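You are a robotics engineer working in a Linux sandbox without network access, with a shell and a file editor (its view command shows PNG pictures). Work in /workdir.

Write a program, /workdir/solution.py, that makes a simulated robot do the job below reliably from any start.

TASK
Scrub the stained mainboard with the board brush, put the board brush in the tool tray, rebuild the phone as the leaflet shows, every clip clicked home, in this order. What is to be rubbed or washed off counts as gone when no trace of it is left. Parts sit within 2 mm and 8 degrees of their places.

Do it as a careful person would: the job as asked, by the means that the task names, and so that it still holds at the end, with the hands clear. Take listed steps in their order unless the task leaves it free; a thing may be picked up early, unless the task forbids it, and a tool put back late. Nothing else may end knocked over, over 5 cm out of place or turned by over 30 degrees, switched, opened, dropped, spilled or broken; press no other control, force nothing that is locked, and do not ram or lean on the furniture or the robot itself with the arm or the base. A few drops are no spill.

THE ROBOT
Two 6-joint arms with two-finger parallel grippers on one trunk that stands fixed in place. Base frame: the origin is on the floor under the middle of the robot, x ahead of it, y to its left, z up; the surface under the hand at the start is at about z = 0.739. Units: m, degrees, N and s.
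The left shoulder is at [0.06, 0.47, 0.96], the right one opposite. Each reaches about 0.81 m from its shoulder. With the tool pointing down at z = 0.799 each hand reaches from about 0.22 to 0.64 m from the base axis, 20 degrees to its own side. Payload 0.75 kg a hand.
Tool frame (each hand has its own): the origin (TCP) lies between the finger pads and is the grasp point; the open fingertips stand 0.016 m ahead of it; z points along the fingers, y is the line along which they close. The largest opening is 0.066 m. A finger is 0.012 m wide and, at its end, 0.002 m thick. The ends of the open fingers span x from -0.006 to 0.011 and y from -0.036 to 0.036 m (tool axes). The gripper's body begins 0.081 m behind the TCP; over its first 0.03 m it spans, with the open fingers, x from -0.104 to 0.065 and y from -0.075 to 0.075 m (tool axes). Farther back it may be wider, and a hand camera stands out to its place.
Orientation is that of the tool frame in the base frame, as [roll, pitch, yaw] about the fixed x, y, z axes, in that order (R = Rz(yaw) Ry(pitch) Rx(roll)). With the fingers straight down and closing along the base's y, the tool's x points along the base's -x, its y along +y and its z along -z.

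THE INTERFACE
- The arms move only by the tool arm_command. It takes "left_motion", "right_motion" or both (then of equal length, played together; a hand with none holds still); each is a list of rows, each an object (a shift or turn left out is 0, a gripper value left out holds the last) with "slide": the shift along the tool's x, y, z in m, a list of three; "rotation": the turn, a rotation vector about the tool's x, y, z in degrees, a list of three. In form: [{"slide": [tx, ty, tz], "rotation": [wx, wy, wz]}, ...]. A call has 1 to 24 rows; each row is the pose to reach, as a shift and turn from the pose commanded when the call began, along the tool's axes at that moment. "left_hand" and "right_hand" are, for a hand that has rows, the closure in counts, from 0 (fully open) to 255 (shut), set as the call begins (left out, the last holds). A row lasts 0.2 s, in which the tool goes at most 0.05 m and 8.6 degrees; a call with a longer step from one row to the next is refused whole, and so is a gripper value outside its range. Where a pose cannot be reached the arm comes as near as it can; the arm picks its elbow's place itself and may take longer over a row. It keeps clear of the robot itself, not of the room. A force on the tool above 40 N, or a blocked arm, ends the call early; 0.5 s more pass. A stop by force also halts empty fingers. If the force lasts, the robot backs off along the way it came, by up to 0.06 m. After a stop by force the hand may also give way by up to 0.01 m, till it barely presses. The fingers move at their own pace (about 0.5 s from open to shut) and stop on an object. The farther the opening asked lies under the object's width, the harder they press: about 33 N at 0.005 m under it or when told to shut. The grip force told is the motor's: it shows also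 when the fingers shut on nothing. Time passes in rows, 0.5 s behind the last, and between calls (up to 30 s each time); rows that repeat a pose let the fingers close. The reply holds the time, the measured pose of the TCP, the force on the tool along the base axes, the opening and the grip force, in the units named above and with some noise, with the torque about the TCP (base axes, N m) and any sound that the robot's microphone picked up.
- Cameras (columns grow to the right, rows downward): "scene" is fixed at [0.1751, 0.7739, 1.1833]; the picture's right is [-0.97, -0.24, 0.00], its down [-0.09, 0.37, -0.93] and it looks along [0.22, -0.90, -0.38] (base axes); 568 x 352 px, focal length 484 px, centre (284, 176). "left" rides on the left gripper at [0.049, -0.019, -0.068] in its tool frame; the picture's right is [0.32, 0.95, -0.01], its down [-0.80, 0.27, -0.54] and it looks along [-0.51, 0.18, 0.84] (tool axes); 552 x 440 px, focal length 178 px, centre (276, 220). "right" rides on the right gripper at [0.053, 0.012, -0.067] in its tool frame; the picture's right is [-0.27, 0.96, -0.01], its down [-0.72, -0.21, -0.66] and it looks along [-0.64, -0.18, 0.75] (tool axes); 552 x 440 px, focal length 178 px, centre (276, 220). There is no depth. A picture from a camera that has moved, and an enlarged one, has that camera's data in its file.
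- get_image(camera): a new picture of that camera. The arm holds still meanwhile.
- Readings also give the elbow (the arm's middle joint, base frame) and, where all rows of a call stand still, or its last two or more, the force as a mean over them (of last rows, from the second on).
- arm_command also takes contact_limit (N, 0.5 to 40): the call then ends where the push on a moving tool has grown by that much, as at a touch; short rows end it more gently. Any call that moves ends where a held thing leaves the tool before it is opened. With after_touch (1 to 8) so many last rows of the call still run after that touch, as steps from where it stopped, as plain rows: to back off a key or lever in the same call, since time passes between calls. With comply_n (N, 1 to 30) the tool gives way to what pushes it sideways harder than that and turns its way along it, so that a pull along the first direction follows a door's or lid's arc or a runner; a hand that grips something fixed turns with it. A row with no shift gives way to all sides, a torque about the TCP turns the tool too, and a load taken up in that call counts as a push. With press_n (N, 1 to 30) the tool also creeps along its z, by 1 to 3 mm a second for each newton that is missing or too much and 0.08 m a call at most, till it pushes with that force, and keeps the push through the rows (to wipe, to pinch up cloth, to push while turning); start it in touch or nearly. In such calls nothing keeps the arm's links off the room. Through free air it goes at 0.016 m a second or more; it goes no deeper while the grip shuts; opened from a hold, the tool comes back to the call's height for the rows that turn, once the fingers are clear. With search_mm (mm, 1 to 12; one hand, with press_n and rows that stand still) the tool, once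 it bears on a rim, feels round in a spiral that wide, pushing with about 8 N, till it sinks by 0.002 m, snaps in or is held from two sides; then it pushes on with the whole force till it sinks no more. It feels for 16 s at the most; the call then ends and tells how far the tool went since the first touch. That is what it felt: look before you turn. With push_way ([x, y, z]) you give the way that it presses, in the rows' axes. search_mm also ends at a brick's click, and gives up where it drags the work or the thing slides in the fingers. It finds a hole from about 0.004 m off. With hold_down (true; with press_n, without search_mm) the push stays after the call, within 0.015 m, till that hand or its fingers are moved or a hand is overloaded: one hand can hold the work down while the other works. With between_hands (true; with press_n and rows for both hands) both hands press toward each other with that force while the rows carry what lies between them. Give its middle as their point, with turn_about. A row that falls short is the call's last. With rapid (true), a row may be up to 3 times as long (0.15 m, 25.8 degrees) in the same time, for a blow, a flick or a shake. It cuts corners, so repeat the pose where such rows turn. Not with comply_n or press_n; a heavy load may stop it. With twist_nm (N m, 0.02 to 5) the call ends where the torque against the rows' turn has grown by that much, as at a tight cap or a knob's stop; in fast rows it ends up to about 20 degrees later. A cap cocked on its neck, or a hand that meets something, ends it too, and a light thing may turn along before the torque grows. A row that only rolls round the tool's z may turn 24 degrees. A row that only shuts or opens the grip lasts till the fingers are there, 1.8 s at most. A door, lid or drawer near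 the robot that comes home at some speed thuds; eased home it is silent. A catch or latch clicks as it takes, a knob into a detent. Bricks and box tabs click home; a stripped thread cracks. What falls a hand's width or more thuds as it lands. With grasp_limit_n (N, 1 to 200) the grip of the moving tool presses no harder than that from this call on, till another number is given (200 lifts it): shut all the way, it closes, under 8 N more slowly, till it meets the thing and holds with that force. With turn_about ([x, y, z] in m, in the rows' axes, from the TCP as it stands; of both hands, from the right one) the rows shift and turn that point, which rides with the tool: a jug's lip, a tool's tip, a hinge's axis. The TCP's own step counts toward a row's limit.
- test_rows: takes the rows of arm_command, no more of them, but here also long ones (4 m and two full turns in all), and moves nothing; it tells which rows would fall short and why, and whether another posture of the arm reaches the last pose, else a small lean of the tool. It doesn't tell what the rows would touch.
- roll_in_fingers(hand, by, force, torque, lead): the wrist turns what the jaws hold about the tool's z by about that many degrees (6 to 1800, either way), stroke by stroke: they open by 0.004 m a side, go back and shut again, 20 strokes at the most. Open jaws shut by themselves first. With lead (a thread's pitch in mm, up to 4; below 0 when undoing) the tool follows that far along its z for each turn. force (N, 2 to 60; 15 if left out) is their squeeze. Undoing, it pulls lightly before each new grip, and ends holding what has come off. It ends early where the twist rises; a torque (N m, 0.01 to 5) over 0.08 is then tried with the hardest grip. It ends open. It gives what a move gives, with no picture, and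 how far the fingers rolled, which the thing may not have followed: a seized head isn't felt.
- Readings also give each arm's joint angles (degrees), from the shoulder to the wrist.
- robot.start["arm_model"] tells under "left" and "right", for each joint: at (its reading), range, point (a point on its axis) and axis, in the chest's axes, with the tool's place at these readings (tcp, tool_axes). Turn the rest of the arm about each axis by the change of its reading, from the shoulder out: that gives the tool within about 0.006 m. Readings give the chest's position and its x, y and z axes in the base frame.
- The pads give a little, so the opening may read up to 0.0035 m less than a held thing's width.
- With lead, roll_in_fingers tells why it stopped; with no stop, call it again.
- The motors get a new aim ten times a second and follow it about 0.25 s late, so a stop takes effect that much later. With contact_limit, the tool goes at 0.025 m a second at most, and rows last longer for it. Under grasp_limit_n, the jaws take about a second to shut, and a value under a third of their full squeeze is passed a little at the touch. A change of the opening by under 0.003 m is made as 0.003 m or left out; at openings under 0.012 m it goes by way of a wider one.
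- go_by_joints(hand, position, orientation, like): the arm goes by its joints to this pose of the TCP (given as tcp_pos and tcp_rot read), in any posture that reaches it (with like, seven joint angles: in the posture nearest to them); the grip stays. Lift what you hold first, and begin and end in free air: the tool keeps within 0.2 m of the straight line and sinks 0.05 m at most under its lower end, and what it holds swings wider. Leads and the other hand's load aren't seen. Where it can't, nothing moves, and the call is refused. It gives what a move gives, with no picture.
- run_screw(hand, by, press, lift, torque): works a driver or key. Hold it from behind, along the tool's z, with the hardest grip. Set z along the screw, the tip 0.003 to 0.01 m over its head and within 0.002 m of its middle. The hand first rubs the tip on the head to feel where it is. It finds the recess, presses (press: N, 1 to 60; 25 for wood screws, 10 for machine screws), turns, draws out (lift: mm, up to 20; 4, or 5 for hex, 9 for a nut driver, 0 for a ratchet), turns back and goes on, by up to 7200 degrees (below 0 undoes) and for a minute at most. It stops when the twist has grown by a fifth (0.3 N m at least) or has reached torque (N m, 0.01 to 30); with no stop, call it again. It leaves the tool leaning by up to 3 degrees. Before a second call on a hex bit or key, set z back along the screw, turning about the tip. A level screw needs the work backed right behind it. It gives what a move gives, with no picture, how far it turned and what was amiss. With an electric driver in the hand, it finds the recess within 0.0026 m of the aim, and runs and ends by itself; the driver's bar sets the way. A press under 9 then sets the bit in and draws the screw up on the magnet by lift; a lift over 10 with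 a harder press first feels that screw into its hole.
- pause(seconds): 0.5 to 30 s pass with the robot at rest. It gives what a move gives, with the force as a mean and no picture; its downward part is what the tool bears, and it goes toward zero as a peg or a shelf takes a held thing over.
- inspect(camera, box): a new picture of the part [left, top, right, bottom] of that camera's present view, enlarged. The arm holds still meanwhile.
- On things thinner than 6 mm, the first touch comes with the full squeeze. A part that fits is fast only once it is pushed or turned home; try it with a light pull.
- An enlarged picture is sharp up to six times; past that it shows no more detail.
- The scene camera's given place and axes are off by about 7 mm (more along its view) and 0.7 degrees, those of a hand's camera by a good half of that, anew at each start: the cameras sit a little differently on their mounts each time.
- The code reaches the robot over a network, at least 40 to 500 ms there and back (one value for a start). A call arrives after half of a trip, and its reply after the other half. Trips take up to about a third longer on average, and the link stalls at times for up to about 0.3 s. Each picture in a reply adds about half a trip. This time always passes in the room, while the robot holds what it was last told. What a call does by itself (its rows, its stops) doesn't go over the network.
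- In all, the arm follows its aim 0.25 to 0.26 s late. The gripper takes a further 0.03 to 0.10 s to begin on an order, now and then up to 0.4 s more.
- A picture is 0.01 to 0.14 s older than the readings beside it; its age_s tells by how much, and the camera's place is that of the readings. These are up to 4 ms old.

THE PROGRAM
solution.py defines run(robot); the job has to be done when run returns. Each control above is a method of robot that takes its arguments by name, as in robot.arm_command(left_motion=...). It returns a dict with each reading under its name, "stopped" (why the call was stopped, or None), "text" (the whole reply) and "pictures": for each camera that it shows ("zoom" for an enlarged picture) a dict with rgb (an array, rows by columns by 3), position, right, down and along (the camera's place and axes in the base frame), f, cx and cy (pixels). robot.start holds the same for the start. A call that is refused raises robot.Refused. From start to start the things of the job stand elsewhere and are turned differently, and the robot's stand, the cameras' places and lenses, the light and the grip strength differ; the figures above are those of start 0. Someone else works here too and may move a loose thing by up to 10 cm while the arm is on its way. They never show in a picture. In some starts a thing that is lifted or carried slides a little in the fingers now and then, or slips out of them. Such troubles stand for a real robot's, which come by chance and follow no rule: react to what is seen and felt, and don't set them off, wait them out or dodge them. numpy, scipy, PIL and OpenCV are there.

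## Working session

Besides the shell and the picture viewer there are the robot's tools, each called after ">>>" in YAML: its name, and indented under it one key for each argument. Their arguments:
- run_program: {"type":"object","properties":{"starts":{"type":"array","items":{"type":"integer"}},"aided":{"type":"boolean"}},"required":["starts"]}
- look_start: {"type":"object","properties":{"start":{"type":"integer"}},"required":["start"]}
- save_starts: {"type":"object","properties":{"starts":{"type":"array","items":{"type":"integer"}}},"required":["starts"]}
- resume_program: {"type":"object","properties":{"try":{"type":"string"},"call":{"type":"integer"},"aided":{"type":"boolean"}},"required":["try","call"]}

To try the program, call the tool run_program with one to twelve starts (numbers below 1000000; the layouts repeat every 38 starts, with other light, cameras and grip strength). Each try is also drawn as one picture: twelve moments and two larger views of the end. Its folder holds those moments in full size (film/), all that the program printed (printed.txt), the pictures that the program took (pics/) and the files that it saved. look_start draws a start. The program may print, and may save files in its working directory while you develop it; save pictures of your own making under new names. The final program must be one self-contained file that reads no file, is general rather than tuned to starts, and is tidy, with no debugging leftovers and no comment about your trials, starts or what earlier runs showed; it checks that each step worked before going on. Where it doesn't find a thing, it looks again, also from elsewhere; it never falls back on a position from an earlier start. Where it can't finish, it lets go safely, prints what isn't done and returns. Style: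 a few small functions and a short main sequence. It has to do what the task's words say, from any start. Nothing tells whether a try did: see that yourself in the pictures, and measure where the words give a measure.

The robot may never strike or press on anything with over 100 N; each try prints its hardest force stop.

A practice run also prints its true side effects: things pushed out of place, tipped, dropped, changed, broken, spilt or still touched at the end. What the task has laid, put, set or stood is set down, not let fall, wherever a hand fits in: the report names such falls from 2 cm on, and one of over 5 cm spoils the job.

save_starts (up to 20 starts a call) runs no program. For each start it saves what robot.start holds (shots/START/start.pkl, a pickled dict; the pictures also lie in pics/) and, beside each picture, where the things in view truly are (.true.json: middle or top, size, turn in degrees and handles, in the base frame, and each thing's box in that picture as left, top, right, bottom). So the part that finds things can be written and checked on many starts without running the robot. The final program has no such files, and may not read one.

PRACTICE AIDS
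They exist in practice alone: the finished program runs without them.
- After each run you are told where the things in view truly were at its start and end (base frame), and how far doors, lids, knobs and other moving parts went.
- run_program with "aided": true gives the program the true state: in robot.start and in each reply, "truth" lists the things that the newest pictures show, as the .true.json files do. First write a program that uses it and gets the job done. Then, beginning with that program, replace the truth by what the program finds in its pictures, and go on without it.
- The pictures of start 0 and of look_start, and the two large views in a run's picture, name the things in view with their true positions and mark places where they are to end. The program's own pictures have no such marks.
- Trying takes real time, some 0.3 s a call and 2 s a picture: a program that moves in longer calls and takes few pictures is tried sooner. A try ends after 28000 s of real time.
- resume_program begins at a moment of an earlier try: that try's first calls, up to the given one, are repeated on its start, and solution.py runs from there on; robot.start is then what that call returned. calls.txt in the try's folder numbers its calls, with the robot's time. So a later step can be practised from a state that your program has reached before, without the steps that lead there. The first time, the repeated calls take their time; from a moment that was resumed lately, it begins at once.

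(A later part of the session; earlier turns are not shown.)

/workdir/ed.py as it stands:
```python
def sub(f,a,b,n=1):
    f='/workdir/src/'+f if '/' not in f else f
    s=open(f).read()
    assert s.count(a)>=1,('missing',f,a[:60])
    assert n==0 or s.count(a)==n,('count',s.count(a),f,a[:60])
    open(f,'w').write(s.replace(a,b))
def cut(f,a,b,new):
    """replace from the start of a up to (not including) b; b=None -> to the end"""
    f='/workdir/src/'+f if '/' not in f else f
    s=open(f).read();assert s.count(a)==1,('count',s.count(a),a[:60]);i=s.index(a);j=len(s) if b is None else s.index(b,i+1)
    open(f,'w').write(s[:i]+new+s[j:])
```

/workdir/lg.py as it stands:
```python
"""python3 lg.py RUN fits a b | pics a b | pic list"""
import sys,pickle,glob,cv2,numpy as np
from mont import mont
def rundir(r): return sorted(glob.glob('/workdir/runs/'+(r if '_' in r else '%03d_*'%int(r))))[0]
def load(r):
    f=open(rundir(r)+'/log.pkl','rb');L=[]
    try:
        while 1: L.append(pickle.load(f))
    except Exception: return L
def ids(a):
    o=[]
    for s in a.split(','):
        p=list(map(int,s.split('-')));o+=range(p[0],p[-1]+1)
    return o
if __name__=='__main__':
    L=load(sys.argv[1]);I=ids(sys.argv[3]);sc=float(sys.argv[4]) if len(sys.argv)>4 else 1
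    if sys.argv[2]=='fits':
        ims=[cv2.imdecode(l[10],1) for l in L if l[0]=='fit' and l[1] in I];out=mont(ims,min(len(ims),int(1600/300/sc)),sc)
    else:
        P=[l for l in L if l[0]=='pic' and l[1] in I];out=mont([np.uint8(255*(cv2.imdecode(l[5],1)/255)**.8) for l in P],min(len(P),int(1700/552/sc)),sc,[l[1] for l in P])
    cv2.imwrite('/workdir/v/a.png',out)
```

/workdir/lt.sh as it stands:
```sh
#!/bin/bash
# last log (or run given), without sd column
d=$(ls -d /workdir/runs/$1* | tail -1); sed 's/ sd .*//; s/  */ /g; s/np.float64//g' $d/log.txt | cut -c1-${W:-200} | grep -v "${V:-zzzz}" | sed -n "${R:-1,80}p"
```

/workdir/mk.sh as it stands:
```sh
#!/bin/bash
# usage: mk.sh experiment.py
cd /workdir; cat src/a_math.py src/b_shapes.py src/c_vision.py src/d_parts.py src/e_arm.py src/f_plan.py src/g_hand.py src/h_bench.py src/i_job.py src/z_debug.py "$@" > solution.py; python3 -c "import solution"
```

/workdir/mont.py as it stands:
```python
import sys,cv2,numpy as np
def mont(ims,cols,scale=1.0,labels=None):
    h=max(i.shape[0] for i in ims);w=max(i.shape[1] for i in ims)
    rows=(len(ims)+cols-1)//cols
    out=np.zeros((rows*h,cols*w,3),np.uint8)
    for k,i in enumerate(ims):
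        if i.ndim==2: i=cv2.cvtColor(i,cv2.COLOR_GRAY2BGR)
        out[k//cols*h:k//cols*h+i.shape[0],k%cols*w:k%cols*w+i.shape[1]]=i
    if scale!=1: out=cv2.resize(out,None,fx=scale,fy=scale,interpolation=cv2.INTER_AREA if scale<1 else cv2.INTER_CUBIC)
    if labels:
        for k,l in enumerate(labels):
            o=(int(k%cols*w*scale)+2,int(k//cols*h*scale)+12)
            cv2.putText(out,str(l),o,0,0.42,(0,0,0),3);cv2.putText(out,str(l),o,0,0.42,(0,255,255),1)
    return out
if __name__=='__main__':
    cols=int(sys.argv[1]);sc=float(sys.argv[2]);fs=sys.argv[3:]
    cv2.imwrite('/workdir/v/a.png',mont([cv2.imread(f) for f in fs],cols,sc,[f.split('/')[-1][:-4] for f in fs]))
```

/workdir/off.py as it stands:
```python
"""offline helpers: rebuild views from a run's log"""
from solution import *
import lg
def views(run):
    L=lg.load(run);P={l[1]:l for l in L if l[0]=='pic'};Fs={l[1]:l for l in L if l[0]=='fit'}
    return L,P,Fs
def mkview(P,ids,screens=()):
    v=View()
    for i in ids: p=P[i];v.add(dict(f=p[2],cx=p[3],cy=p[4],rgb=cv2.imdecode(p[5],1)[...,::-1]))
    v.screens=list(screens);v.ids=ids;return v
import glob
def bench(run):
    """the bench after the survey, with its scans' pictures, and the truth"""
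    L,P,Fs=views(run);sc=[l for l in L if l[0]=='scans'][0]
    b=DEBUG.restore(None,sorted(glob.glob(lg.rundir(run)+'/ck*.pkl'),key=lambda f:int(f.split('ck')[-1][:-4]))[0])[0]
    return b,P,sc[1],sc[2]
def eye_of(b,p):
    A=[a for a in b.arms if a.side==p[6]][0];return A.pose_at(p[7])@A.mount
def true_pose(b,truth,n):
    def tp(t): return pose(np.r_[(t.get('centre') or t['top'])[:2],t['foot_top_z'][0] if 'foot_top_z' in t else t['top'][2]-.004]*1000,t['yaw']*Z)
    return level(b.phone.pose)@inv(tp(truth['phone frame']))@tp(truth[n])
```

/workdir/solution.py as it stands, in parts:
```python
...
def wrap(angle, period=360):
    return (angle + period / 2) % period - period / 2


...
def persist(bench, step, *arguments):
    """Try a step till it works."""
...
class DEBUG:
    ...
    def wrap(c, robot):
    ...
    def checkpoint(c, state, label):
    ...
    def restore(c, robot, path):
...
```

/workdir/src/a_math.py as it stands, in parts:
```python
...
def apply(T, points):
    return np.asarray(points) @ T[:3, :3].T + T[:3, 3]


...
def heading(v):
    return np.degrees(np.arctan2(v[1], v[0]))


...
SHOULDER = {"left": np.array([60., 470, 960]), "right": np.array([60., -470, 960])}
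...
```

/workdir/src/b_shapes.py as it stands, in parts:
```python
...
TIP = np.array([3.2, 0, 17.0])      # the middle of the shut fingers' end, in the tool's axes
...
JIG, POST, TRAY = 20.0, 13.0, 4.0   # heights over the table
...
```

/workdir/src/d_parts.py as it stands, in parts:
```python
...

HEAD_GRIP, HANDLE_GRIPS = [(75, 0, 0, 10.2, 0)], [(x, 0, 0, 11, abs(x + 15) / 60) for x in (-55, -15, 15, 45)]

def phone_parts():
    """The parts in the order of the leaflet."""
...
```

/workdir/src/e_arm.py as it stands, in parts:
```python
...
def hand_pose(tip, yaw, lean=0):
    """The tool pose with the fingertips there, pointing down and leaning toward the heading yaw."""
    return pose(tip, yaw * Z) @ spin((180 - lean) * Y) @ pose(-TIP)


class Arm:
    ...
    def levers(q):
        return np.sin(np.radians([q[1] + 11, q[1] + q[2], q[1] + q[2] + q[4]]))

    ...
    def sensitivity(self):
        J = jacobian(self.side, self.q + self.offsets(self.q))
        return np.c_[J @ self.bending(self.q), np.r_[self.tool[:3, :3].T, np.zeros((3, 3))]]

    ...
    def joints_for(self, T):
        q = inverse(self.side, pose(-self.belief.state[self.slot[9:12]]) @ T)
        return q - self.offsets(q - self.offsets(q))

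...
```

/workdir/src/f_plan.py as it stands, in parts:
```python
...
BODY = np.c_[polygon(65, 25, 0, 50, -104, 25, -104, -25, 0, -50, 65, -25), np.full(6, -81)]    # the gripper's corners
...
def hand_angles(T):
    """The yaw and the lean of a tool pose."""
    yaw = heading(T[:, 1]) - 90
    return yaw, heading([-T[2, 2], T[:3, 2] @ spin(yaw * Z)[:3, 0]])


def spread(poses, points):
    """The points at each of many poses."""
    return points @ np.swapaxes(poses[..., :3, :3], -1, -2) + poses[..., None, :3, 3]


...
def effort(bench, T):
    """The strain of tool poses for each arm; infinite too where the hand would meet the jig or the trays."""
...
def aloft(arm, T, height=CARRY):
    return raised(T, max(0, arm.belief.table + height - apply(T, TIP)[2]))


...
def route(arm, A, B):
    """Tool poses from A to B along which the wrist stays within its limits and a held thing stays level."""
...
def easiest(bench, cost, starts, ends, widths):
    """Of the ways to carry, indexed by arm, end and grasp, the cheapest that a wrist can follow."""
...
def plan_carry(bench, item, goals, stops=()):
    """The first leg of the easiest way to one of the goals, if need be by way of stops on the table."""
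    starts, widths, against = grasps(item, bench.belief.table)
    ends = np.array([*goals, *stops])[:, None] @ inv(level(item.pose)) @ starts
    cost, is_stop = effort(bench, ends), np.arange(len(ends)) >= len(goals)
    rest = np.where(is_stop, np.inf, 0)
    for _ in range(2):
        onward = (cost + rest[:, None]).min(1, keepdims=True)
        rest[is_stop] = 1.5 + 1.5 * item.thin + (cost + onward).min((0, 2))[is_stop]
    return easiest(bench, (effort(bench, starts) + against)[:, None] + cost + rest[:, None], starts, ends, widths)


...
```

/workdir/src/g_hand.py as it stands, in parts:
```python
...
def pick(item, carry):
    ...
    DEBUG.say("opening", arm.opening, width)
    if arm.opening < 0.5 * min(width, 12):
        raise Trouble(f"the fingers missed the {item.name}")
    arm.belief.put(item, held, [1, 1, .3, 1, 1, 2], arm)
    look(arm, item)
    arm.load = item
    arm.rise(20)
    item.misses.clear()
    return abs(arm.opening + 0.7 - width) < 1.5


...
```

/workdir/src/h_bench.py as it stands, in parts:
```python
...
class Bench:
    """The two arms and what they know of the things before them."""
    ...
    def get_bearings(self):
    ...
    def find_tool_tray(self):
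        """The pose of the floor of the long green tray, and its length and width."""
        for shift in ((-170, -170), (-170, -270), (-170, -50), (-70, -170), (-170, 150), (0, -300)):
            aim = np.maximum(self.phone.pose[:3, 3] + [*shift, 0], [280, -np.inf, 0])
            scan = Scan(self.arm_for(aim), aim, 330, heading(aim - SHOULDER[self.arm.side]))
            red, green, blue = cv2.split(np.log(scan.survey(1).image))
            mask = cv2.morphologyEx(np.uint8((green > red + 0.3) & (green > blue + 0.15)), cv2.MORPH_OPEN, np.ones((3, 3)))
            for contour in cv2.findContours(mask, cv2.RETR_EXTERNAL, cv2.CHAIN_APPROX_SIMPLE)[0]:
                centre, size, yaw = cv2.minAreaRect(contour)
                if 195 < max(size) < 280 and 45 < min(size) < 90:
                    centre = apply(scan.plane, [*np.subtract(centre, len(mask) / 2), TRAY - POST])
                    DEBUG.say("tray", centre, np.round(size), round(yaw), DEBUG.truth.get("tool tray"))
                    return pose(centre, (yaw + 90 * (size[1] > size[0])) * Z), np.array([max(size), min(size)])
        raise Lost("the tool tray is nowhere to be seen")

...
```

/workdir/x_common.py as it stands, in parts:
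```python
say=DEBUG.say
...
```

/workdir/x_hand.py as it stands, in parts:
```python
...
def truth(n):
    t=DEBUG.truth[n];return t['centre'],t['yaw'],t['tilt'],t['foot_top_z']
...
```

```bash
cd /workdir; V='steer\| fit \|cal \|rub' R=1,32 W=150 ./lt.sh 034_start36; for s in 35 0 6; do echo == $s; grep 'TROUBLE\|stains\|tray\|plan\|opening\|phone?' runs/034_start$s/log.txt | cut -c1-150 | sed 's/  */ /g'; done
```

```text
[9 6s] phone? 0.29751068 [ 475.78 67.78 748.6 0. 0. -105.6 ]
[170 160s] CHECKPOINT 0 stained mainboard cpu 24
[179 180s] INSPECT 18 stained mainboard h280 score 1.18 like 0.62 [398.2 381.1 18.3] off 4 tilt 1 yaw -80 true [403. 383.] 0 -81.0
[185 188s] INSPECT 19 stained mainboard h88 score 1.34 like 0.62 [400.5 381.5 15.9] off 2 tilt 1 yaw -80 true [403. 383.] 0 -81.0
[191 200s] INSPECT 20 board brush h280 score 1.37 like 0.74 [290.4 139.7 0.5] off 3 tilt 7 yaw -71 true [294. 141.] 0 -71.0
[197 209s] INSPECT 21 board brush h134 score 1.44 like 0.81 [290.9 140. 0.3] off 2 tilt 6 yaw -70 true [294. 141.] 0 -71.0
[197 209s] plan board brush left direct [-70. 0.] [-13. -3.] 10.2 cost 0.0
[213 226s] before [ 0.22 0.57 -0.09 0.51 0.42 0.02] [-1.8 2.1 3.4]
[214 228s] opening 9.5 10.2
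[224 239s] stains [1313, 1414]
[248 303s] stains [0, 0]
[252 312s] CHECKPOINT 1 board brush cpu 39
[259 316s] tray [346.55 -89.99 748.89] [ 63. 249.] 12 {'name': 'tool tray', 'top': [0.35, -0.09, 0.748], 'size': [0.24, 0.055], 'yaw': -78.0}
[265 326s] INSPECT 33 board brush h134 score 1.41 like 0.78 [291. 142. 0.2] off 0 tilt 6 yaw -70 true [294. 141.] 0 -70.0
[265 326s] plan board brush left direct [-70. 5.] [-78. 5.] 11 cost 0.7
[283 344s] before [ 0.37 -0.15 -1.92 -0.49 1.31 -0.04] [-0.2 1.4 3.5]
[284 346s] opening 13.299999999999999 11
[286 348s] TROUBLE the board brush sits askew in the fingers
[300 362s] tray [346.99 -90.42 748.72] [ 62. 249.] 12 {'name': 'tool tray', 'top': [0.35, -0.09, 0.748], 'size': [0.24, 0.055], 'yaw': -78.0}
[306 371s] INSPECT 39 board brush h134 score 1.41 like 0.78 [341.2 141.5 0.7] off 2 tilt 5 yaw -60 true [344. 141.] 0 -60.0
[306 371s] plan board brush left direct [-60. 15.] [-78. 15.] 11 cost 0.6
[323 389s] before [ 2. -0.06 -0.79 0.02 0.59 -0.18] [-1.6 1.4 -0.2]
[324 391s] opening 12.5 11
[328 395s] TROUBLE the board brush sits askew in the fingers
[341 408s] tray [347.19 -89.52 748.46] [ 62. 248.] 12 {'name': 'tool tray', 'top': [0.35, -0.09, 0.748], 'size': [0.24, 0.055], 'yaw': -78.0}
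[347 418s] INSPECT 45 board brush h134 score 1.41 like 0.78 [338.9 144.1 0.6] off 1 tilt 4 yaw -60 true [342. 143.] 0 -60.0
[347 418s] plan board brush left direct [-60. 15.] [-78. 15.] 11 cost 0.6
[365 436s] before [-0.03 -0.23 -0.87 -0.48 1.04 -0.67] [ 2.7 -2.9 -1.1]
[366 439s] opening 12.3 11
[369 442s] TROUBLE the board brush sits askew in the fingers
[382 454s] tray [347.75 -89.18 748.27] [ 62. 248.] 12 {'name': 'tool tray', 'top': [0.35, -0.09, 0.748], 'size': [0.24, 0.055], 'yaw': -78.0}
[388 464s] INSPECT 51 board brush h134 score 1.40 like 0.76 [339.7 143.7 0.7] off 1 tilt 4 yaw -60 true [342. 142.] 0 -60.0
== 35
[9 7s] phone? 0.15856071 [ 559.84 -116.27 748.6 -0. -0. 81.6 ]
[12 14s] phone? 0.1584155 [ 425.84 -130.27 748.6 -0. 0. -91.2 ]
[199 271s] plan board brush left direct [-111. 15.] [-37. 12.] 10.2 cost 0.3
[216 295s] opening 9.5 10.2
[227 309s] stains [1655, 1693]
[250 377s] stains [0, 0]
[265 398s] tray [ 228.93 -306.48 736.81] [237. 66.] 82 {'name': 'tool tray', 'centre': [0.224, -0.307, 0.742], 'size': [0.235, 0.066, 0.02], 'yaw': 
[271 411s] plan board brush right direct [68. -5.] [82. -5.] 11 cost 0.9
[288 436s] opening 12.5 11
[290 438s] TROUBLE the board brush sits askew in the fingers
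[306 455s] tray [ 229.7 -305.51 737.19] [237. 66.] 82 {'name': 'tool tray', 'centre': [0.224, -0.307, 0.742], 'size': [0.235, 0.066, 0.02], 'yaw': 
[312 469s] plan board brush right direct [75. -5.] [82. -5.] 11 cost 0.8
[331 496s] opening 12.5 11
[333 499s] TROUBLE the board brush sits askew in the fingers
[346 513s] tray [ 229.5 -306.34 737.15] [237. 66.] 82 {'name': 'tool tray', 'centre': [0.224, -0.307, 0.742], 'size': [0.235, 0.066, 0.02], 'yaw': 
[352 526s] plan board brush right direct [73. -5.] [82. -5.] 11 cost 0.9
[372 554s] opening 12.5 11
[374 557s] TROUBLE the board brush sits askew in the fingers
[387 571s] tray [ 230.04 -306.47 737.48] [236. 65.] 82 {'name': 'tool tray', 'centre': [0.224, -0.307, 0.742], 'size': [0.235, 0.066, 0.02], 'yaw': 
[393 585s] plan board brush right direct [75. -5.] [82. -5.] 11 cost 0.9
[413 612s] opening 12.5 11
[415 615s] TROUBLE the board brush sits askew in the fingers
 carry = take(bench, brush, [tray @ pose(y * Y, yaw * Z) for y in (-5, 0, 5) for yaw in (0, 180)])
== 0
[9 6s] phone? 0.6217874 [473.86 -64.28 748.6 0. 0. -38.4 ]
[196 212s] plan board brush left direct [-105. 0.] [-27. -3.] 10.2 cost 0.1
[215 234s] opening 9.5 10.2
[226 246s] stains [1439, 1521]
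[249 310s] stains [0, 0]
[270 334s] tray [ 282.95 -249.13 743.61] [256. 66.] 83 {'name': 'tool tray', 'centre': [0.283, -0.249, 0.749], 'size': [0.254, 0.066, 0.02], 'yaw': 
[276 344s] plan board brush right direct [73. 15.] [-97. 15.] 11 cost 0.6
[300 369s] opening 12.6 11
[302 371s] TROUBLE the board brush sits askew in the fingers
[316 387s] tray [ 283.4 -247.61 743.74] [255. 66.] 83 {'name': 'tool tray', 'centre': [0.283, -0.249, 0.749], 'size': [0.254, 0.066, 0.02], 'yaw': 
[322 396s] plan board brush right direct [-31. 0.] [83. 0.] 11 cost 0.1
[342 420s] opening 12.6 11
[344 422s] TROUBLE the board brush sits askew in the fingers
[358 435s] tray [ 283.03 -247.91 743.81] [255. 66.] 83 {'name': 'tool tray', 'centre': [0.283, -0.249, 0.749], 'size': [0.254, 0.066, 0.02], 'yaw': 
[364 444s] plan board brush right direct [-30. 0.] [83. 0.] 11 cost 0.1
[383 468s] opening 12.6 11
[385 470s] TROUBLE the board brush sits askew in the fingers
[401 485s] tray [ 282.75 -248.34 743.79] [255. 66.] 83 {'name': 'tool tray', 'centre': [0.283, -0.249, 0.749], 'size': [0.254, 0.066, 0.02], 'yaw': 
[407 495s] plan board brush right direct [-29. 0.] [83. 0.] 11 cost 0.1
[423 515s] opening 12.6 11
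[426 518s] TROUBLE the board brush sits askew in the fingers
 carry = take(bench, brush, [tray @ pose(y * Y, yaw * Z) for y in (-5, 0, 5) for yaw in (0, 180)])
== 6
[9 7s] phone? 0.48253956 [485.7 57.86 748.6 0. 0. -76.8 ]
[197 283s] plan board brush left direct [-87. 0.] [-23. -3.] 10.2 cost 0.0
[213 308s] opening 9.5 10.2
[224 323s] stains [1488, 1552]
[247 393s] stains [0, 0]
[261 413s] tray [ 366.97 -139.77 744.12] [ 68. 225.] 9 {'name': 'tool tray', 'centre': [0.363, -0.141, 0.748], 'size': [0.224, 0.067, 0.019], 'yaw': 
[270 431s] plan board brush left direct [-87. -20.] [-261. -20.] 11 cost 1.9
[274 437s] TROUBLE the board brush is not where it was
[287 453s] tray [ 366.78 -139.91 744.12] [ 68. 224.] 9 {'name': 'tool tray', 'centre': [0.363, -0.141, 0.748], 'size': [0.224, 0.067, 0.019], 'yaw': 
[315 500s] plan board brush right direct [-88. -15.] [-261. -15.] 11 cost 0.7
[337 536s] opening 12.5 11
[340 540s] TROUBLE the board brush sits askew in the fingers
[355 557s] tray [ 366.34 -138.87 743.96] [ 68. 225.] 9 {'name': 'tool tray', 'centre': [0.363, -0.141, 0.748], 'size': [0.224, 0.067, 0.019], 'yaw': 
[361 570s] plan board brush right direct [-61. -15.] [-261. -15.] 11 cost 0.6
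[378 599s] opening 12.5 11
[380 602s] TROUBLE the board brush sits askew in the fingers
[395 618s] tray [ 365.44 -138.13 744.01] [ 68. 225.] 8 {'name': 'tool tray', 'centre': [0.363, -0.141, 0.748], 'size': [0.224, 0.067, 0.019], 'yaw': 
[401 631s] plan board brush right direct [-61. -10.] [-262. -10.] 11 cost 0.5
[421 664s] opening 12.5 11
[423 666s] TROUBLE the board brush sits askew in the fingers
 carry = take(bench, brush, [tray @ pose(y * Y, yaw * Z) for y in (-5, 0, 5) for yaw in (0, 180)])
```

```bash
cd /workdir && python3 - <<'E'
from ed import *
sub('d_parts.py','[(x, 0, 0, 11, abs(x + 15) / 60) for x in (-55, -15, 15, 45)]','[(x, 0, 0, 13, abs(x + 15) / 60) for x in (-55, -15, 10, 45)]')
sub('g_hand.py','return abs(arm.opening + 0.7 - width) < 1.5','return abs(arm.opening + 0.7 - width) < (1.5 if item.small else 3.5)')
sub('f_plan.py','''    return easiest(bench, (effort(bench, starts) + against)[:, None] + cost + rest[:, None], starts, ends, widths)
''','''    rest += norm(ends[:, 0, :3, 1] - starts[0, :3, 1], axis=1) * item.shape.radius / 150
    return easiest(bench, (effort(bench, starts) + against)[:, None] + cost + rest[:, None], starts, ends, widths)
''')
sub('h_bench.py','DEBUG.truth.get("tool tray"))',')')
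E
cat > x10.py <<'E'

import traceback,glob
def resumed(robot):
    """the checkpoint whose arms stand like the robot's now"""
    for f in sorted(glob.glob('/workdir/runs/%s/ck*.pkl'%RES)):
        if f.endswith('ck%d.pkl'%CALL): return DEBUG.restore(robot,f)
def refresh(b):
    new=phone_parts()
    for p,n in zip(b.parts,new):
        for k,v in n.__dict__.items():
            if k not in ('pose','hand','slot','clutter','misses'): setattr(p,k,v)
def main(robot):
    if robot.start['time_s']>1: b,k0=resumed(robot);refresh(b)
    else: b,k0=Bench(robot),0;b.get_bearings()
    steps=[(scrub,b.parts[5]),(stow,b.brush)]+[(install,p) for p in b.parts]
    for k,(f,p) in list(enumerate(steps))[k0:]:
        DEBUG.checkpoint((b,k),'%d %s cpu %d'%(k,p.name,time.process_time()))
        if k>LAST: return
        persist(b,f,p)
    DEBUG.checkpoint((b,99),'end')
def run(robot):
    try: main(DEBUG.wrap(robot))
    except Exception: say(traceback.format_exc()[-900:])
E
cat > rs.sh <<'E'
#!/bin/bash
# rs.sh TRY CALL LAST [extra.py]: build solution.py that resumes from that checkpoint
echo "RES,CALL,LAST='$1',$2,${3:-99}" > /tmp/res.py; /workdir/mk.sh x_common.py /tmp/res.py x10.py $4
E
chmod +x rs.sh; ./rs.sh 034_start36 252
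```

```text
(no output)
```

>>> resume_program:
  try: "034_start36"
  call: 252
  aided: true

```text
start 36: the program ran to its end; ended at 917 s after 492 calls; force stops 0; side effects: none; picture: runs/035_start36/film.png
truly, at the start (base frame, m): board brush middle [0.294, 0.141, 0.752], turned -71.0 degrees; stained mainboard middle [0.403, 0.383, 0.759], turned -81.0 degrees; tool tray top [0.35, -0.09, 0.748], turned -78.0 degrees; charging board middle [0.458, 0.316, 0.759], turned -66.0 degrees; flat battery middle [0.532, -0.136, 0.759], turned 81.0 degrees; wide camera middle [0.373, 0.448, 0.757], turned 52.0 degrees; loudspeaker middle [0.395, 0.308, 0.759], turned -56.0 degrees; link ribbon middle [0.453, -0.137, 0.758], turned 93.0 degrees; board shield middle [0.494, -0.242, 0.758], turned 88.0 degrees; fingerprint sensor middle [0.401, 0.251, 0.758], turned -81.0 degrees; back cover middle [0.614, -0.186, 0.761], turned 83.0 degrees; camera bezel middle [0.551, -0.243, 0.758], turned 85.0 degrees; tool tray middle [0.35, -0.09, 0.755], turned -78.0 degrees; phone frame middle [0.474, 0.069, 0.769], turned -105.0 degrees; phone jig middle [0.474, 0.069, 0.757], turned -105.0 degrees; small parts tray middle [0.456, 0.341, 0.752], turned -81.0 degrees
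truly, at the end (base frame, m): board brush middle [0.344, -0.09, 0.756], turned -79.0 degrees; stained mainboard middle [0.385, 0.374, 0.759], turned -90.0 degrees; tool tray top [0.35, -0.09, 0.748], turned -78.0 degrees; charging board middle [0.423, 0.298, 0.759], turned -76.0 degrees; flat battery middle [0.532, -0.136, 0.759], turned 81.0 degrees; wide camera middle [0.366, 0.444, 0.757], turned 42.0 degrees; selfie camera middle [0.298, 0.132, 0.746], turned 158.0 degrees; loudspeaker middle [0.364, 0.302, 0.759], turned -65.0 degrees; link ribbon middle [0.453, -0.137, 0.758], turned 93.0 degrees; board shield middle [0.494, -0.242, 0.758], turned 88.0 degrees; fingerprint sensor middle [0.361, 0.245, 0.758], turned -90.0 degrees; back cover middle [0.614, -0.186, 0.761], turned 83.0 degrees; camera bezel middle [0.551, -0.243, 0.758], turned 85.0 degrees; phone frame middle [0.474, 0.069, 0.769], turned -105.0 degrees; phone jig middle [0.474, 0.069, 0.757], turned -105.0 degrees; tool tray middle [0.35, -0.09, 0.755], turned -78.0 degrees
```

```bash
cd /workdir; V='steer\| fit \|cal \|rub' R=1,110 W=170 ./lt.sh 035
```

```text
[252 0s] CHECKPOINT 1 board brush cpu 0
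[259 316s] tray [346.67 -90. 748.89] [ 62. 249.] 12
[265 326s] INSPECT 33 board brush h134 score 1.36 like 0.74 [291.3 142. 1. ] off 0 tilt 7 yaw -70 true [294. 141.] 0 -70.0
[265 326s] plan board brush left direct [-70. 5.] [-78. 5.] 13 cost 0.8
[281 342s] before [-0.95 -0.06 -1.49 -0.31 1.34 -0.25] [ 1.5 -3.8 -3. ]
[282 345s] opening 13.299999999999999 13
[301 364s] tray [347.41 -89.59 748.79] [ 63. 249.] 12
[307 373s] INSPECT 40 board brush h134 score 1.47 like 0.78 [340.9 -89.4 5.1] off 0 tilt 1 yaw -79 true [344. -90.] 0 -79.0
[307 373s] CHECKPOINT 2 selfie camera cpu 6
[313 386s] INSPECT 41 selfie camera h280 score 1.63 like 0.81 [525.4 323.1 20.2] off 4 tilt 164 yaw -99 true [532. 324.] 0 78.0
[319 395s] INSPECT 42 selfie camera h51 score 1.62 like 0.83 [527.7 322.9 17.8] off 2 tilt 170 yaw -101 true [532. 324.] 0 78.0
[326 402s] plan selfie camera left STOP [ 78. -40.] [68. 50.] 7.85 cost 10.9
[340 420s] before [ 0.66 -0.14 0.16 0.03 -0.56 -0.34] [-7.8 -0.2 4.5]
[341 424s] opening 7.4 7.85
[355 445s] INSPECT 48 selfie camera h51 score 1.43 like 0.7 [296.7 121.1 4.6] off 3 tilt 88 yaw -24 true [298. 118.] 90 -114.0
[362 452s] plan selfie camera left STOP [66. 50.] [-60. -35.] 7.85 cost 3.7
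[375 468s] before [ 0.13 0.27 -0.76 2.38 0.97 -0.63] [ 1. -3.6 -0.6]
[376 470s] opening 7.0 7.85
[389 490s] INSPECT 54 selfie camera h51 score 1.62 like 0.82 [258.8 122.9 3.3] off 1 tilt 171 yaw 119 true [262. 122.] 0 -60.0
[396 496s] plan selfie camera left STOP [-62. -35.] [66. 50.] 7.85 cost 11.2
[419 520s] before [-1.04 0.14 2.34 -0.22 1.33 0.16] [ 1.1 -4. 12.4]
[420 523s] opening 6.8999999999999995 7.85
[437 548s] INSPECT 60 selfie camera h51 score 1.61 like 0.81 [310.5 107.2 3.8] off 21 tilt 174 yaw -135 true [314. 107.] 0 44.0
[444 554s] plan selfie camera left STOP [ 44. -35.] [67. 50.] 7.85 cost 11.4
[467 579s] before [ 0.42 0.07 3.2 -0.23 -2.08 0.83] [-4.2 7.6 17.4]
[468 581s] opening 6.8999999999999995 7.85
[485 604s] INSPECT 66 selfie camera h51 score 1.54 like 0.71 [318.6 135.1 6.3] off 10 tilt 177 yaw 171 true [321. 135.] 180 -100.0
[485 604s] plan selfie camera left direct [-9. 0.] [-15. 0.] 7.85 cost 0.0
[506 626s] before [ 0.14 -1.62 -2.05 -1.14 -0.82 -0.25] [ 3.2 -5.4 -5.4]
[507 629s] opening 0.0 7.85
[507 629s] TROUBLE the fingers missed the selfie camera
[516 639s] INSPECT 71 selfie camera h51 score 1.55 like 0.71 [318.8 131.3 7. ] off 4 tilt 178 yaw -99 true [322. 132.] 180 -99.0
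[516 639s] plan selfie camera left direct [-9. 0.] [-15. 0.] 7.85 cost 0.0
[532 658s] before [ 0.72 0.57 0.24 -0.6 0.21 0.2 ] [ 2.2 -2.6 -5.8]
[533 661s] opening 7.0 7.85
[538 662s] TROUBLE the selfie camera is not to be seen in the fingers
[555 687s] INSPECT 79 selfie camera h51 score 1.55 like 0.72 [399.1 160.7 8.4] off 1 tilt 177 yaw 90 true [402. 161.] 180 0.0
[555 687s] plan selfie camera left direct [-0. 0.] [-15. 0.] 7.85 cost 0.0
[574 708s] before [ 0.72 0.15 -0.36 0.74 -0.23 -0.04] [ 3.9 -3.5 -7.2]
[575 710s] opening 7.2 7.85
[580 712s] TROUBLE the selfie camera is not to be seen in the fingers
[597 731s] INSPECT 87 selfie camera h51 score 1.49 like 0.71 [376.4 160.4 8.9] off 2 tilt 173 yaw -134 true [380. 161.] 180 -45.0
[604 738s] plan selfie camera left STOP [-134. 50.] [-57. -35.] 7.85 cost 11.0
[624 761s] before [ 1.09 -0.47 0.54 0.25 -0.31 0.16] [-3. 4. 10.5]
[625 765s] opening 6.8999999999999995 7.85
[639 784s] INSPECT 93 selfie camera h51 score 1.19 like 0.59 [261.8 159.3 6.8] off 4 tilt 91 yaw 149 true [263. 162.] 90 31.0
[646 797s] plan selfie camera left STOP [-59. 10.] [-53. -35.] 7.85 cost 5.6
[663 816s] before [-0.07 0.9 0.21 0.44 0.97 -0.85] [ 1.2 -2.1 -6.5]
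[664 819s] opening 7.2 7.85
[679 837s] INSPECT 99 selfie camera h51 score 1.61 like 0.83 [260.4 197.9 6.7] off 3 tilt 165 yaw -152 true [263. 198.] 0 31.0
[686 843s] plan selfie camera left STOP [-62. -35.] [69. 50.] 7.85 cost 11.2
[708 867s] before [-0.71 -1.49 3.33 0.55 -1.3 1.09] [-1.1 2.3 18.9]
[709 869s] opening 6.8999999999999995 7.85
[724 893s] INSPECT 105 selfie camera h51 score 1.48 like 0.66 [296.8 136.4 8.8] off 9 tilt 176 yaw 156 true [299. 137.] 180 156.0
[724 893s] plan selfie camera left direct [-24. 0.] [-15. 0.] 7.85 cost 0.0
[740 910s] before [-0.01 -0.18 0.14 -0.52 -0.11 -0.21] [-0.1 -1. -5.9]
[741 914s] opening 6.8999999999999995 7.85
[744 916s] TEXT ['stopped in row 3 (left hand): the held thing left the tool; the commanded pose is now the measured one']
[744 916s] TROUBLE stopped in row 3 (left hand): the held thing left the tool; the commanded pose is now the measured one
[744 916s] e 1641, in persist
 return step(bench, *arguments)
 File "solution.py", line 1712, in install
 carry = take(bench, part, [phone.pose @ seat for seat in part.seats])
 File "solution.py", line 1604, in take
 if pick(item, carry) and direct:
 ~~~~^^^^^^^^^^^^^
 File "solution.py", line 1263, in pick
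 arm.rise(20)
 ~~~~~~~~^^^^
 File "solution.py", line 1004, in rise
 self.go(raised(self.tool, height), pace=pace)
 ~~~~~~~^^^^^^^^^^^^^^^^^^^^^^^^^^^^^^^^^^^^^^
 File "solution.py", line 1001, in go
 self.send([self.lead(q, way, force) for q, way in zip(path, ways)], **options)
 ~~~~~~~~~^^^^^^^^^^^^^^^^^^^^^^^^^^^^^^^^^^^^^^^^^^^^^^^^^^^^^^^^^^^^^^^^^^^^^
 File "solution.py", line 984, in send
 raise Trouble(self.reply["stopped"])
<run_path>.Trouble: stopped in row 3 (left hand): the held thing left the tool; the commanded pose is now the measured one
```

```bash
cd /workdir && python3 - <<'E'
from off import *
from mont import mont
L,P,F=views('035')
ims=[]
for n in (42,48,54,60,66,79,93,99):
    f=F[n]
    for ids,eye in zip(f[3],f[5]):
        p=P[ids[0]];im=cv2.imdecode(p[5],1);c=apply(inv(eye),f[7][:3,3]);u=c[:2]/c[2]*p[2]+[p[3],p[4]];h=9*p[2]/c[2]
        ims.append(np.uint8(255*(cv2.warpAffine(im,np.c_[np.eye(2),-(u-h)]*95/h,(190,190),flags=cv2.INTER_CUBIC)/255)**.7))
cv2.imwrite('v/a.png',np.vstack([np.hstack(ims[0::2]),np.hstack(ims[1::2])]))
for l in L:
    if l[0]=='move' and norm(l[5])>17: print(l[1],l[2],np.round(l[5]),np.round(apply(l[6],TIP)),np.round(hand_angles(l[6])))
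E
```

```text
289 left [  8. -16.  -4.] [330. -37. 765.] [-78.   6.]
293 left [  8. -17.  -6.] [332. -37. 758.] [-78.   6.]
397 left [-10.  14.   3.] [337. 117. 796.] [-62. -35.]
456 left [-7.  7. 15.] [308. 104. 750.] [ 44. -37.]
457 left [-4.  6. 16.] [308. 104. 750.] [ 44. -37.]
459 left [-6.  8. 17.] [308. 104. 750.] [ 44. -38.]
460 left [-7.  8. 18.] [308. 104. 750.] [ 44. -39.]
463 left [-8.  9. 20.] [308. 104. 750.] [ 45. -39.]
465 left [-7.  7. 18.] [308. 104. 750.] [ 44. -39.]
466 left [-4.  8. 17.] [308. 104. 750.] [ 44. -39.]
543 left [-5.  6. 16.] [399. 160. 749.] [90.  1.]
544 left [-4.  6. 16.] [399. 160. 749.] [90.  1.]
546 left [-6.  7. 17.] [399. 160. 749.] [90.  1.]
547 left [-9.  8. 18.] [399. 160. 749.] [90.  1.]
548 left [-7.  6. 18.] [398. 160. 749.] [90.  1.]
585 left [-8.  8. 15.] [378. 160. 749.] [-45.   0.]
586 left [-7.  8. 14.] [378. 160. 749.] [-45.   0.]
588 left [-5.  5. 16.] [378. 160. 749.] [-45.   0.]
589 left [-10.   9.  19.] [378. 160. 749.] [-45.   0.]
590 left [-8.  8. 19.] [380. 161. 750.] [-45.   0.]
697 left [-6.  9. 16.] [257. 202. 754.] [-59. -40.]
698 left [-4.  5. 17.] [257. 202. 754.] [-59. -40.]
699 left [-3.  5. 16.] [257. 202. 754.] [-59. -40.]
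700 left [-3.  6. 18.] [257. 202. 754.] [-59. -40.]
701 left [-5.  6. 18.] [257. 202. 754.] [-59. -40.]
702 left [-4.  6. 18.] [257. 202. 754.] [-59. -40.]
703 left [-5.  7. 20.] [257. 202. 754.] [-59. -40.]
704 left [-5.  7. 20.] [257. 202. 754.] [-59. -40.]
705 left [-2.  3. 19.] [257. 202. 754.] [-59. -40.]
706 left [-1.  3. 20.] [257. 202. 754.] [-59. -40.]
707 left [-1.  2. 19.] [257. 202. 754.] [-59. -40.]
709 left [-5.  2. 19.] [254. 200. 753.] [-60. -40.]
```

View /workdir/v/a.png

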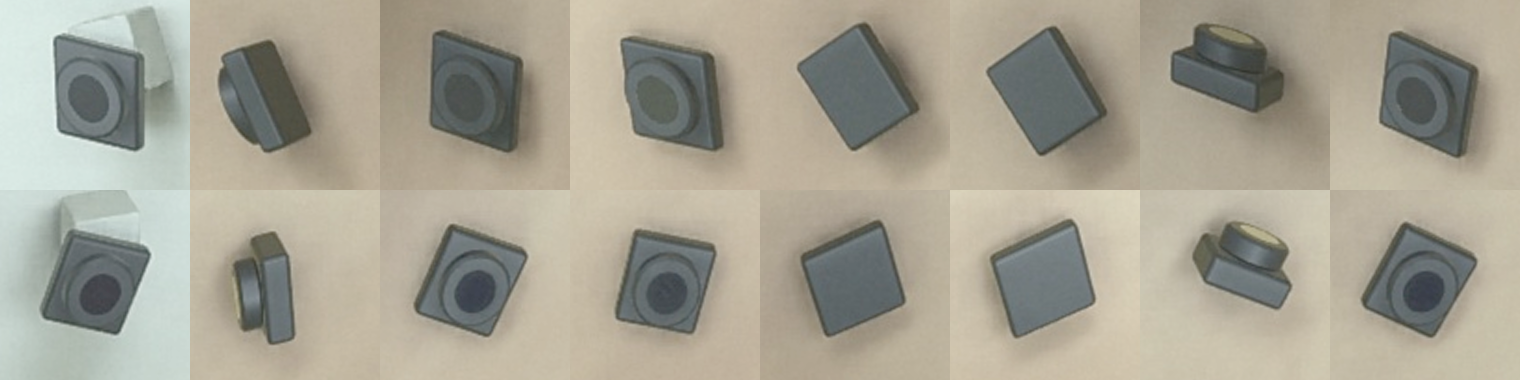

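View /workdir/runs/035_start36/film.png

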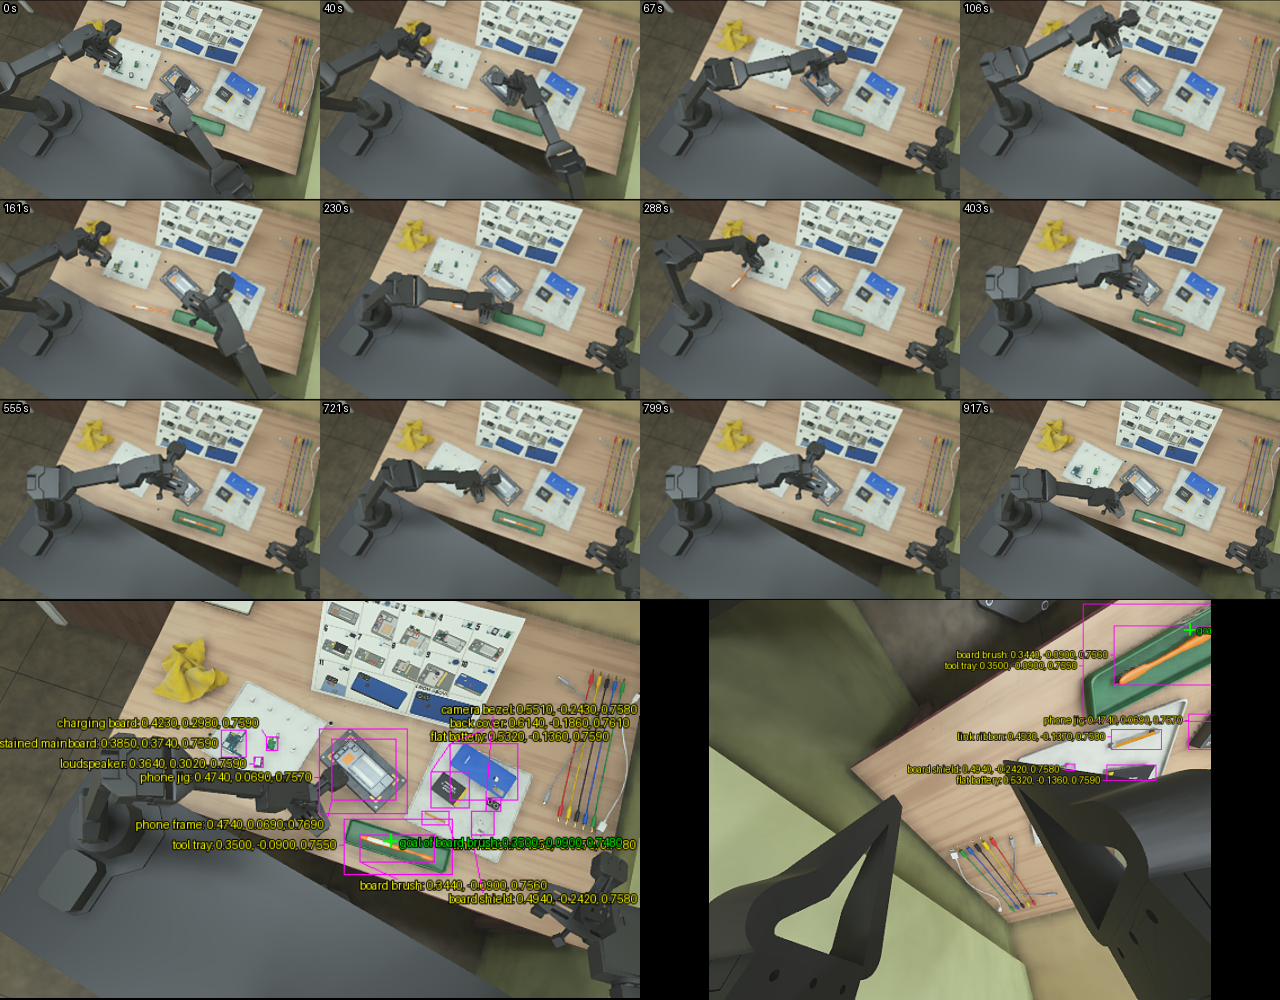

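```bash
cd /workdir && python3 - <<'E'
import cv2,numpy as np,glob
from mont import mont
fs=['runs/034_start36/'+f for f in __import__('os').listdir('runs/034_start36') if f.startswith('room')][:1]+sorted(glob.glob('runs/035_start36/room*'))
print(fs)
cv2.imwrite('v/a.png',np.hstack([cv2.resize(cv2.imread(f)[18:-18,18:-18],None,fx=1.3,fy=1.3) for f in fs]))
from off import *
L=lg.load('035')
for l in L:
    if l[0]=='move' and 326<l[1]<350: print(l[1],np.round(l[5]),np.round(apply(l[6],TIP)),np.round(hand_angles(l[6])),np.round(l[4]))
E
```

```text
['runs/034_start36/room170.png', 'runs/035_start36/room326.png', 'runs/035_start36/room362.png', 'runs/035_start36/room396.png', 'runs/035_start36/room444.png', 'runs/035_start36/room604.png', 'runs/035_start36/room646.png', 'runs/035_start36/room686.png']
327 [-9. -1.  3.] [475. 378. 792.] [ 78. -40.] [-6. 37. 96. 40. 66. 49.]
330 [-13.  -1.   3.] [577. 357. 793.] [ 78. -40.] [-2. 54. 63. 38. 77. 62.]
333 [-5.  0.  4.] [529. 320. 770.] [ 78. -44.] [ 0. 51. 77. 44. 71. 56.]
336 [-11.  -0.   4.] [525. 319. 767.] [ 77. -45.] [ 0. 51. 77. 44. 72. 55.]
337 [ 5. -0. -6.] [528. 319. 769.] [ 78. -45.] [ 0. 51. 77. 45. 71. 56.]
338 [-8. -0.  4.] [527. 319. 762.] [ 77. -45.] [ 0. 52. 77. 45. 71. 55.]
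341 [-6.  1.  4.] [526. 319. 762.] [ 77. -45.] [ 0. 52. 77. 44. 71. 55.]
344 [ 11.  -1. -11.] [523. 320. 774.] [ 77. -45.] [ 0. 50. 78. 44. 72. 56.]
345 [-3. 11.  5.] [299. 120. 761.] [68. 50.] [ 71.  58.  67. -32.  95. 147.]
346 [ 4. -9. -2.] [299. 119. 758.] [68. 49.] [ 71.  58.  67. -32.  94. 147.]
347 [-3.  7.  4.] [299. 120. 753.] [68. 49.] [ 71.  58.  67. -32.  94. 147.]
348 [-3. 12.  4.] [298. 120. 752.] [68. 49.] [ 71.  59.  67. -32.  94. 147.]
349 [  3. -12.  -7.] [298. 121. 767.] [68. 50.] [ 71.  57.  68. -32.  95. 147.]
```

View /workdir/v/a.png

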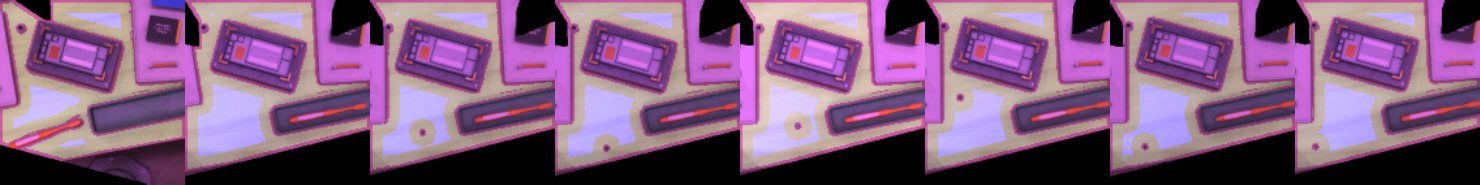

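```bash
cd /workdir && python3 - <<'E'
from off import *
L,P,F=views('035')
b,_=DEBUG.restore(None,'runs/035_start36/ck307.pkl');A=b.arms[0]
M={l[1]:l for l in L if l[0]=='move'}
for c in (337,338,341,344,345,349):
    l=M[c];print(c,'cmd-q',l[3]-l[4],'sag',A.SAG@A.levers(l[4]),l[7],l[8])
T0,T1=aloft(A,M[344][6]),aloft(A,M[345][6])
for T in route(A,T0,T1)[::2]: print(np.round(apply(T,TIP)),np.round(hand_angles(T)),np.round(A.joints_for(T)),round(spread(T,BODY)[:,2].min()))
E
V=zzz R=26,38 W=170 ./lt.sh 035
```

```text
337 cmd-q [-0.   -2.13 -0.09  0.26  0.04  0.06] sag [ 0.   -1.31 -0.33  0.    0.12  0.  ] 419.1 [-0.04, -0.04, -0.03]
338 cmd-q [ 0.   -0.53 -0.76  0.06 -0.03  0.17] sag [ 0.   -1.31 -0.32  0.    0.12  0.  ] 420.5 [0.08, 0.19, -0.09]
341 cmd-q [ 0.01 -0.62 -0.66  0.34 -0.22  0.16] sag [ 0.   -1.31 -0.32  0.    0.12  0.  ] 424.1 [0.12, 0.03, -0.02]
344 cmd-q [ 0.02 -2.78 -0.15  0.17  0.48  0.57] sag [ 0.   -1.3  -0.33  0.    0.12  0.  ] 427.0 [0.01, -0.28, 0.17]
345 cmd-q [-0.12 -0.38 -1.01 -0.14  0.17  0.06] sag [ 0.   -1.34 -0.32  0.    0.22  0.  ] 431.8 [0.19, 0.02, -0.06]
349 cmd-q [-0.01 -2.08 -0.16 -0.09  0.29 -0.24] sag [ 0.   -1.33 -0.32  0.    0.22  0.  ] 436.8 [-0.21, 0.0, 0.06]
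[509. 308. 791.] [ 76. -39.] [ 4. 43. 86. 41. 66. 57.] 799
[481. 283. 791.] [ 75. -27.] [12. 36. 94. 31. 56. 67.] 829
[453. 258. 791.] [ 74. -15.] [21. 31. 98. 18. 50. 82.] 857
[425. 233. 791.] [73. -3.] [ 31.  29. 100.   3.  49. 101.] 882
[397. 208. 791.] [72.  8.] [ 42.  30.  98. -11.  54. 119.] 879
[369. 183. 791.] [71. 20.] [ 52.  34.  93. -21.  64. 132.] 861
[341. 158. 791.] [70. 32.] [ 61.  40.  86. -26.  76. 140.] 841
[313. 133. 791.] [69. 44.] [ 68.  49.  75. -30.  90. 145.] 818
[337 419s] steer 2 from [-1.03 -2.32 -0.85 -0.03 0.15 0.1 ] to [-0.38 -0.65 0.7 0.63 -0.08 0.22] q [ 0. 51. 77. 45. 71. 56.]
[338 420s] steer 0 from [ 0.41 -0.55 -0.17 0.66 -0.09 0.47] to [ 0.41 -0.55 -0.17 0.66 -0.09 0.47] q [ 0. 52. 77. 45. 71. 55.]
[340 420s] fit 46 pic 157 l selfie camera q 0.72 s 1.3 [ 0.09 0.21 -0.01 -0.1 0.09 0.09]
[340 420s] before [ 0.66 -0.14 0.16 0.03 -0.56 -0.34] [-7.8 -0.2 4.5]
[341 424s] opening 7.4 7.85
[343 424s] fit 47 pic 158 l selfie camera held q 0.73 s 0.5 [ 0.46 -0. -0.05 0.02 0.06 0.33]
[346 432s] steer 1 from [ 1.06 0.96 -2.01 -0.02 0.03 -0.1 ] to [-0. 1.65 0.34 0.38 0.42 0.15] q [ 71. 58. 67. -32. 94. 147.]
[347 433s] steer 0 from [ 0.43 1.34 -0.28 0.43 0.41 0.2 ] to [ 0.43 1.34 -0.28 0.43 0.41 0.2 ] q [ 71. 58. 67. -32. 94. 147.]
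[355 445s] INSPECT 48 selfie camera h51 score 1.43 like 0.7 [296.7 121.1 4.6] off 3 tilt 88 yaw -24 true [298. 118.] 90 -114.0
[362 452s] plan selfie camera left STOP [66. 50.] [-60. -35.] 7.85 cost 3.7
[365 458s] fit 49 pic 166 l selfie camera q 0.59 s 0.8 [ 0.79 1.24 0.03 -1.05 -0.37 -0.31]
[368 461s] fit 50 pic 167 l selfie camera q 0.50 s 1.3 [ 0.03 -0.39 -0.83 1.15 0.46 -0.05]
[371 464s] fit 51 pic 168 l selfie camera q 0.52 s 0.8 [ 0.07 0.16 0. 0.63 0.33 -0.16]
```

```bash
cd /workdir
cat > t14.py <<'E'
from off import *
import sys
def zsd(b,A,p,lean=0):
    T=hand_pose(np.r_[p,b.belief.table],heading(np.r_[p,0]-SHOULDER[A.side]),lean);q0=A.q;A.q=A.joints_for(T)
    H=np.zeros(len(b.belief.state));H[A.slot[:12]]=T[2,:3]@A.sensitivity()[:3];H[0]=-1;A.q=q0
    return np.sqrt(H@b.belief.covariance@H)
if __name__=='__main__':
  for f in ['runs/034_start36/ck170.pkl','runs/035_start36/ck307.pkl']:
    b,_=DEBUG.restore(None,f);A=b.arms[0]
    print([round(zsd(b,A,p),1) for p in ((257,202),(308,104),(399,160),(528,323),(400,380),(470,68))],b.belief.state[A.slot],b.belief.table)
    print(np.sqrt(np.diag(b.belief.covariance))[A.slot])
E
python3 t14.py; R=1,20 ./lt.sh 034_start36 | grep ' l '
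```

```text
[np.float64(0.8), np.float64(0.7), np.float64(0.7), np.float64(0.7), np.float64(0.7), np.float64(0.7)] [-0.48 -0.19 -0.1   1.77  1.18  0.1   0.06 -0.14  0.08 -0.26  0.03 -0.47  0.67  1.19 -2.4  -0.26 -0.13 -0.42] 743.8428258180993
[0.19 0.27 0.23 0.1  0.19 0.14 0.26 0.38 0.21 2.1  1.7  1.89 0.09 0.07 0.09 0.04 0.05 0.04]
[np.float64(1.0), np.float64(1.0), np.float64(1.0), np.float64(1.0), np.float64(1.0), np.float64(1.0)] [-0.45 -0.59  0.36  1.59  1.39 -0.22  0.15  0.01  0.02  1.31 -0.89 -0.68  0.68  1.19 -2.39 -0.26 -0.14 -0.42] 744.7922649070531
[0.16 0.21 0.17 0.15 0.24 0.18 0.25 0.34 0.18 1.33 1.28 2.01 0.08 0.07 0.09 0.04 0.05 0.04]
[49 61s] fit 10 pic 23 l fingers held q 0.92 s 1.5 [-0.38 -0.4 2.61 -0.16 0.19 0.3 ]
[52 62s] fit 11 pic 25 l fingers held q 0.88 s 1.3 [-0.07 -0.03 0.12 -0.11 -0. -0.04]
[54 64s] fit 12 pic 26 l fingers held q 0.87 s 0.5 [-0.01 -0.02 0.02 -0.08 0.01 -0.04]
[58 66s] fit 13 pic 28 l phone frame q 0.73 s 1.2 [-1.88 5. 0.41 1.56 1.23 -0.76]
[62 75s] fit 14 pic 30 l phone frame q 0.67 s 1.8 [-0.33 -0.23 0.17 0.03 0.26 0.01]
[67 84s] fit 15 pic 32 l phone frame q 0.75 s 2.8 [-0.94 -0.06 0.24 -0.05 -0.03 0.09]
[72 89s] fit 16 pic 34 l phone frame q 0.69 s 4.1 [-1.2 0.92 0.07 0.05 0.15 0.11]
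[76 95s] fit 17 pic 36 l phone frame q 0.74 s 3.7 [ 1.38 -0.31 -0.19 0.01 -0.11 -0.05]
```

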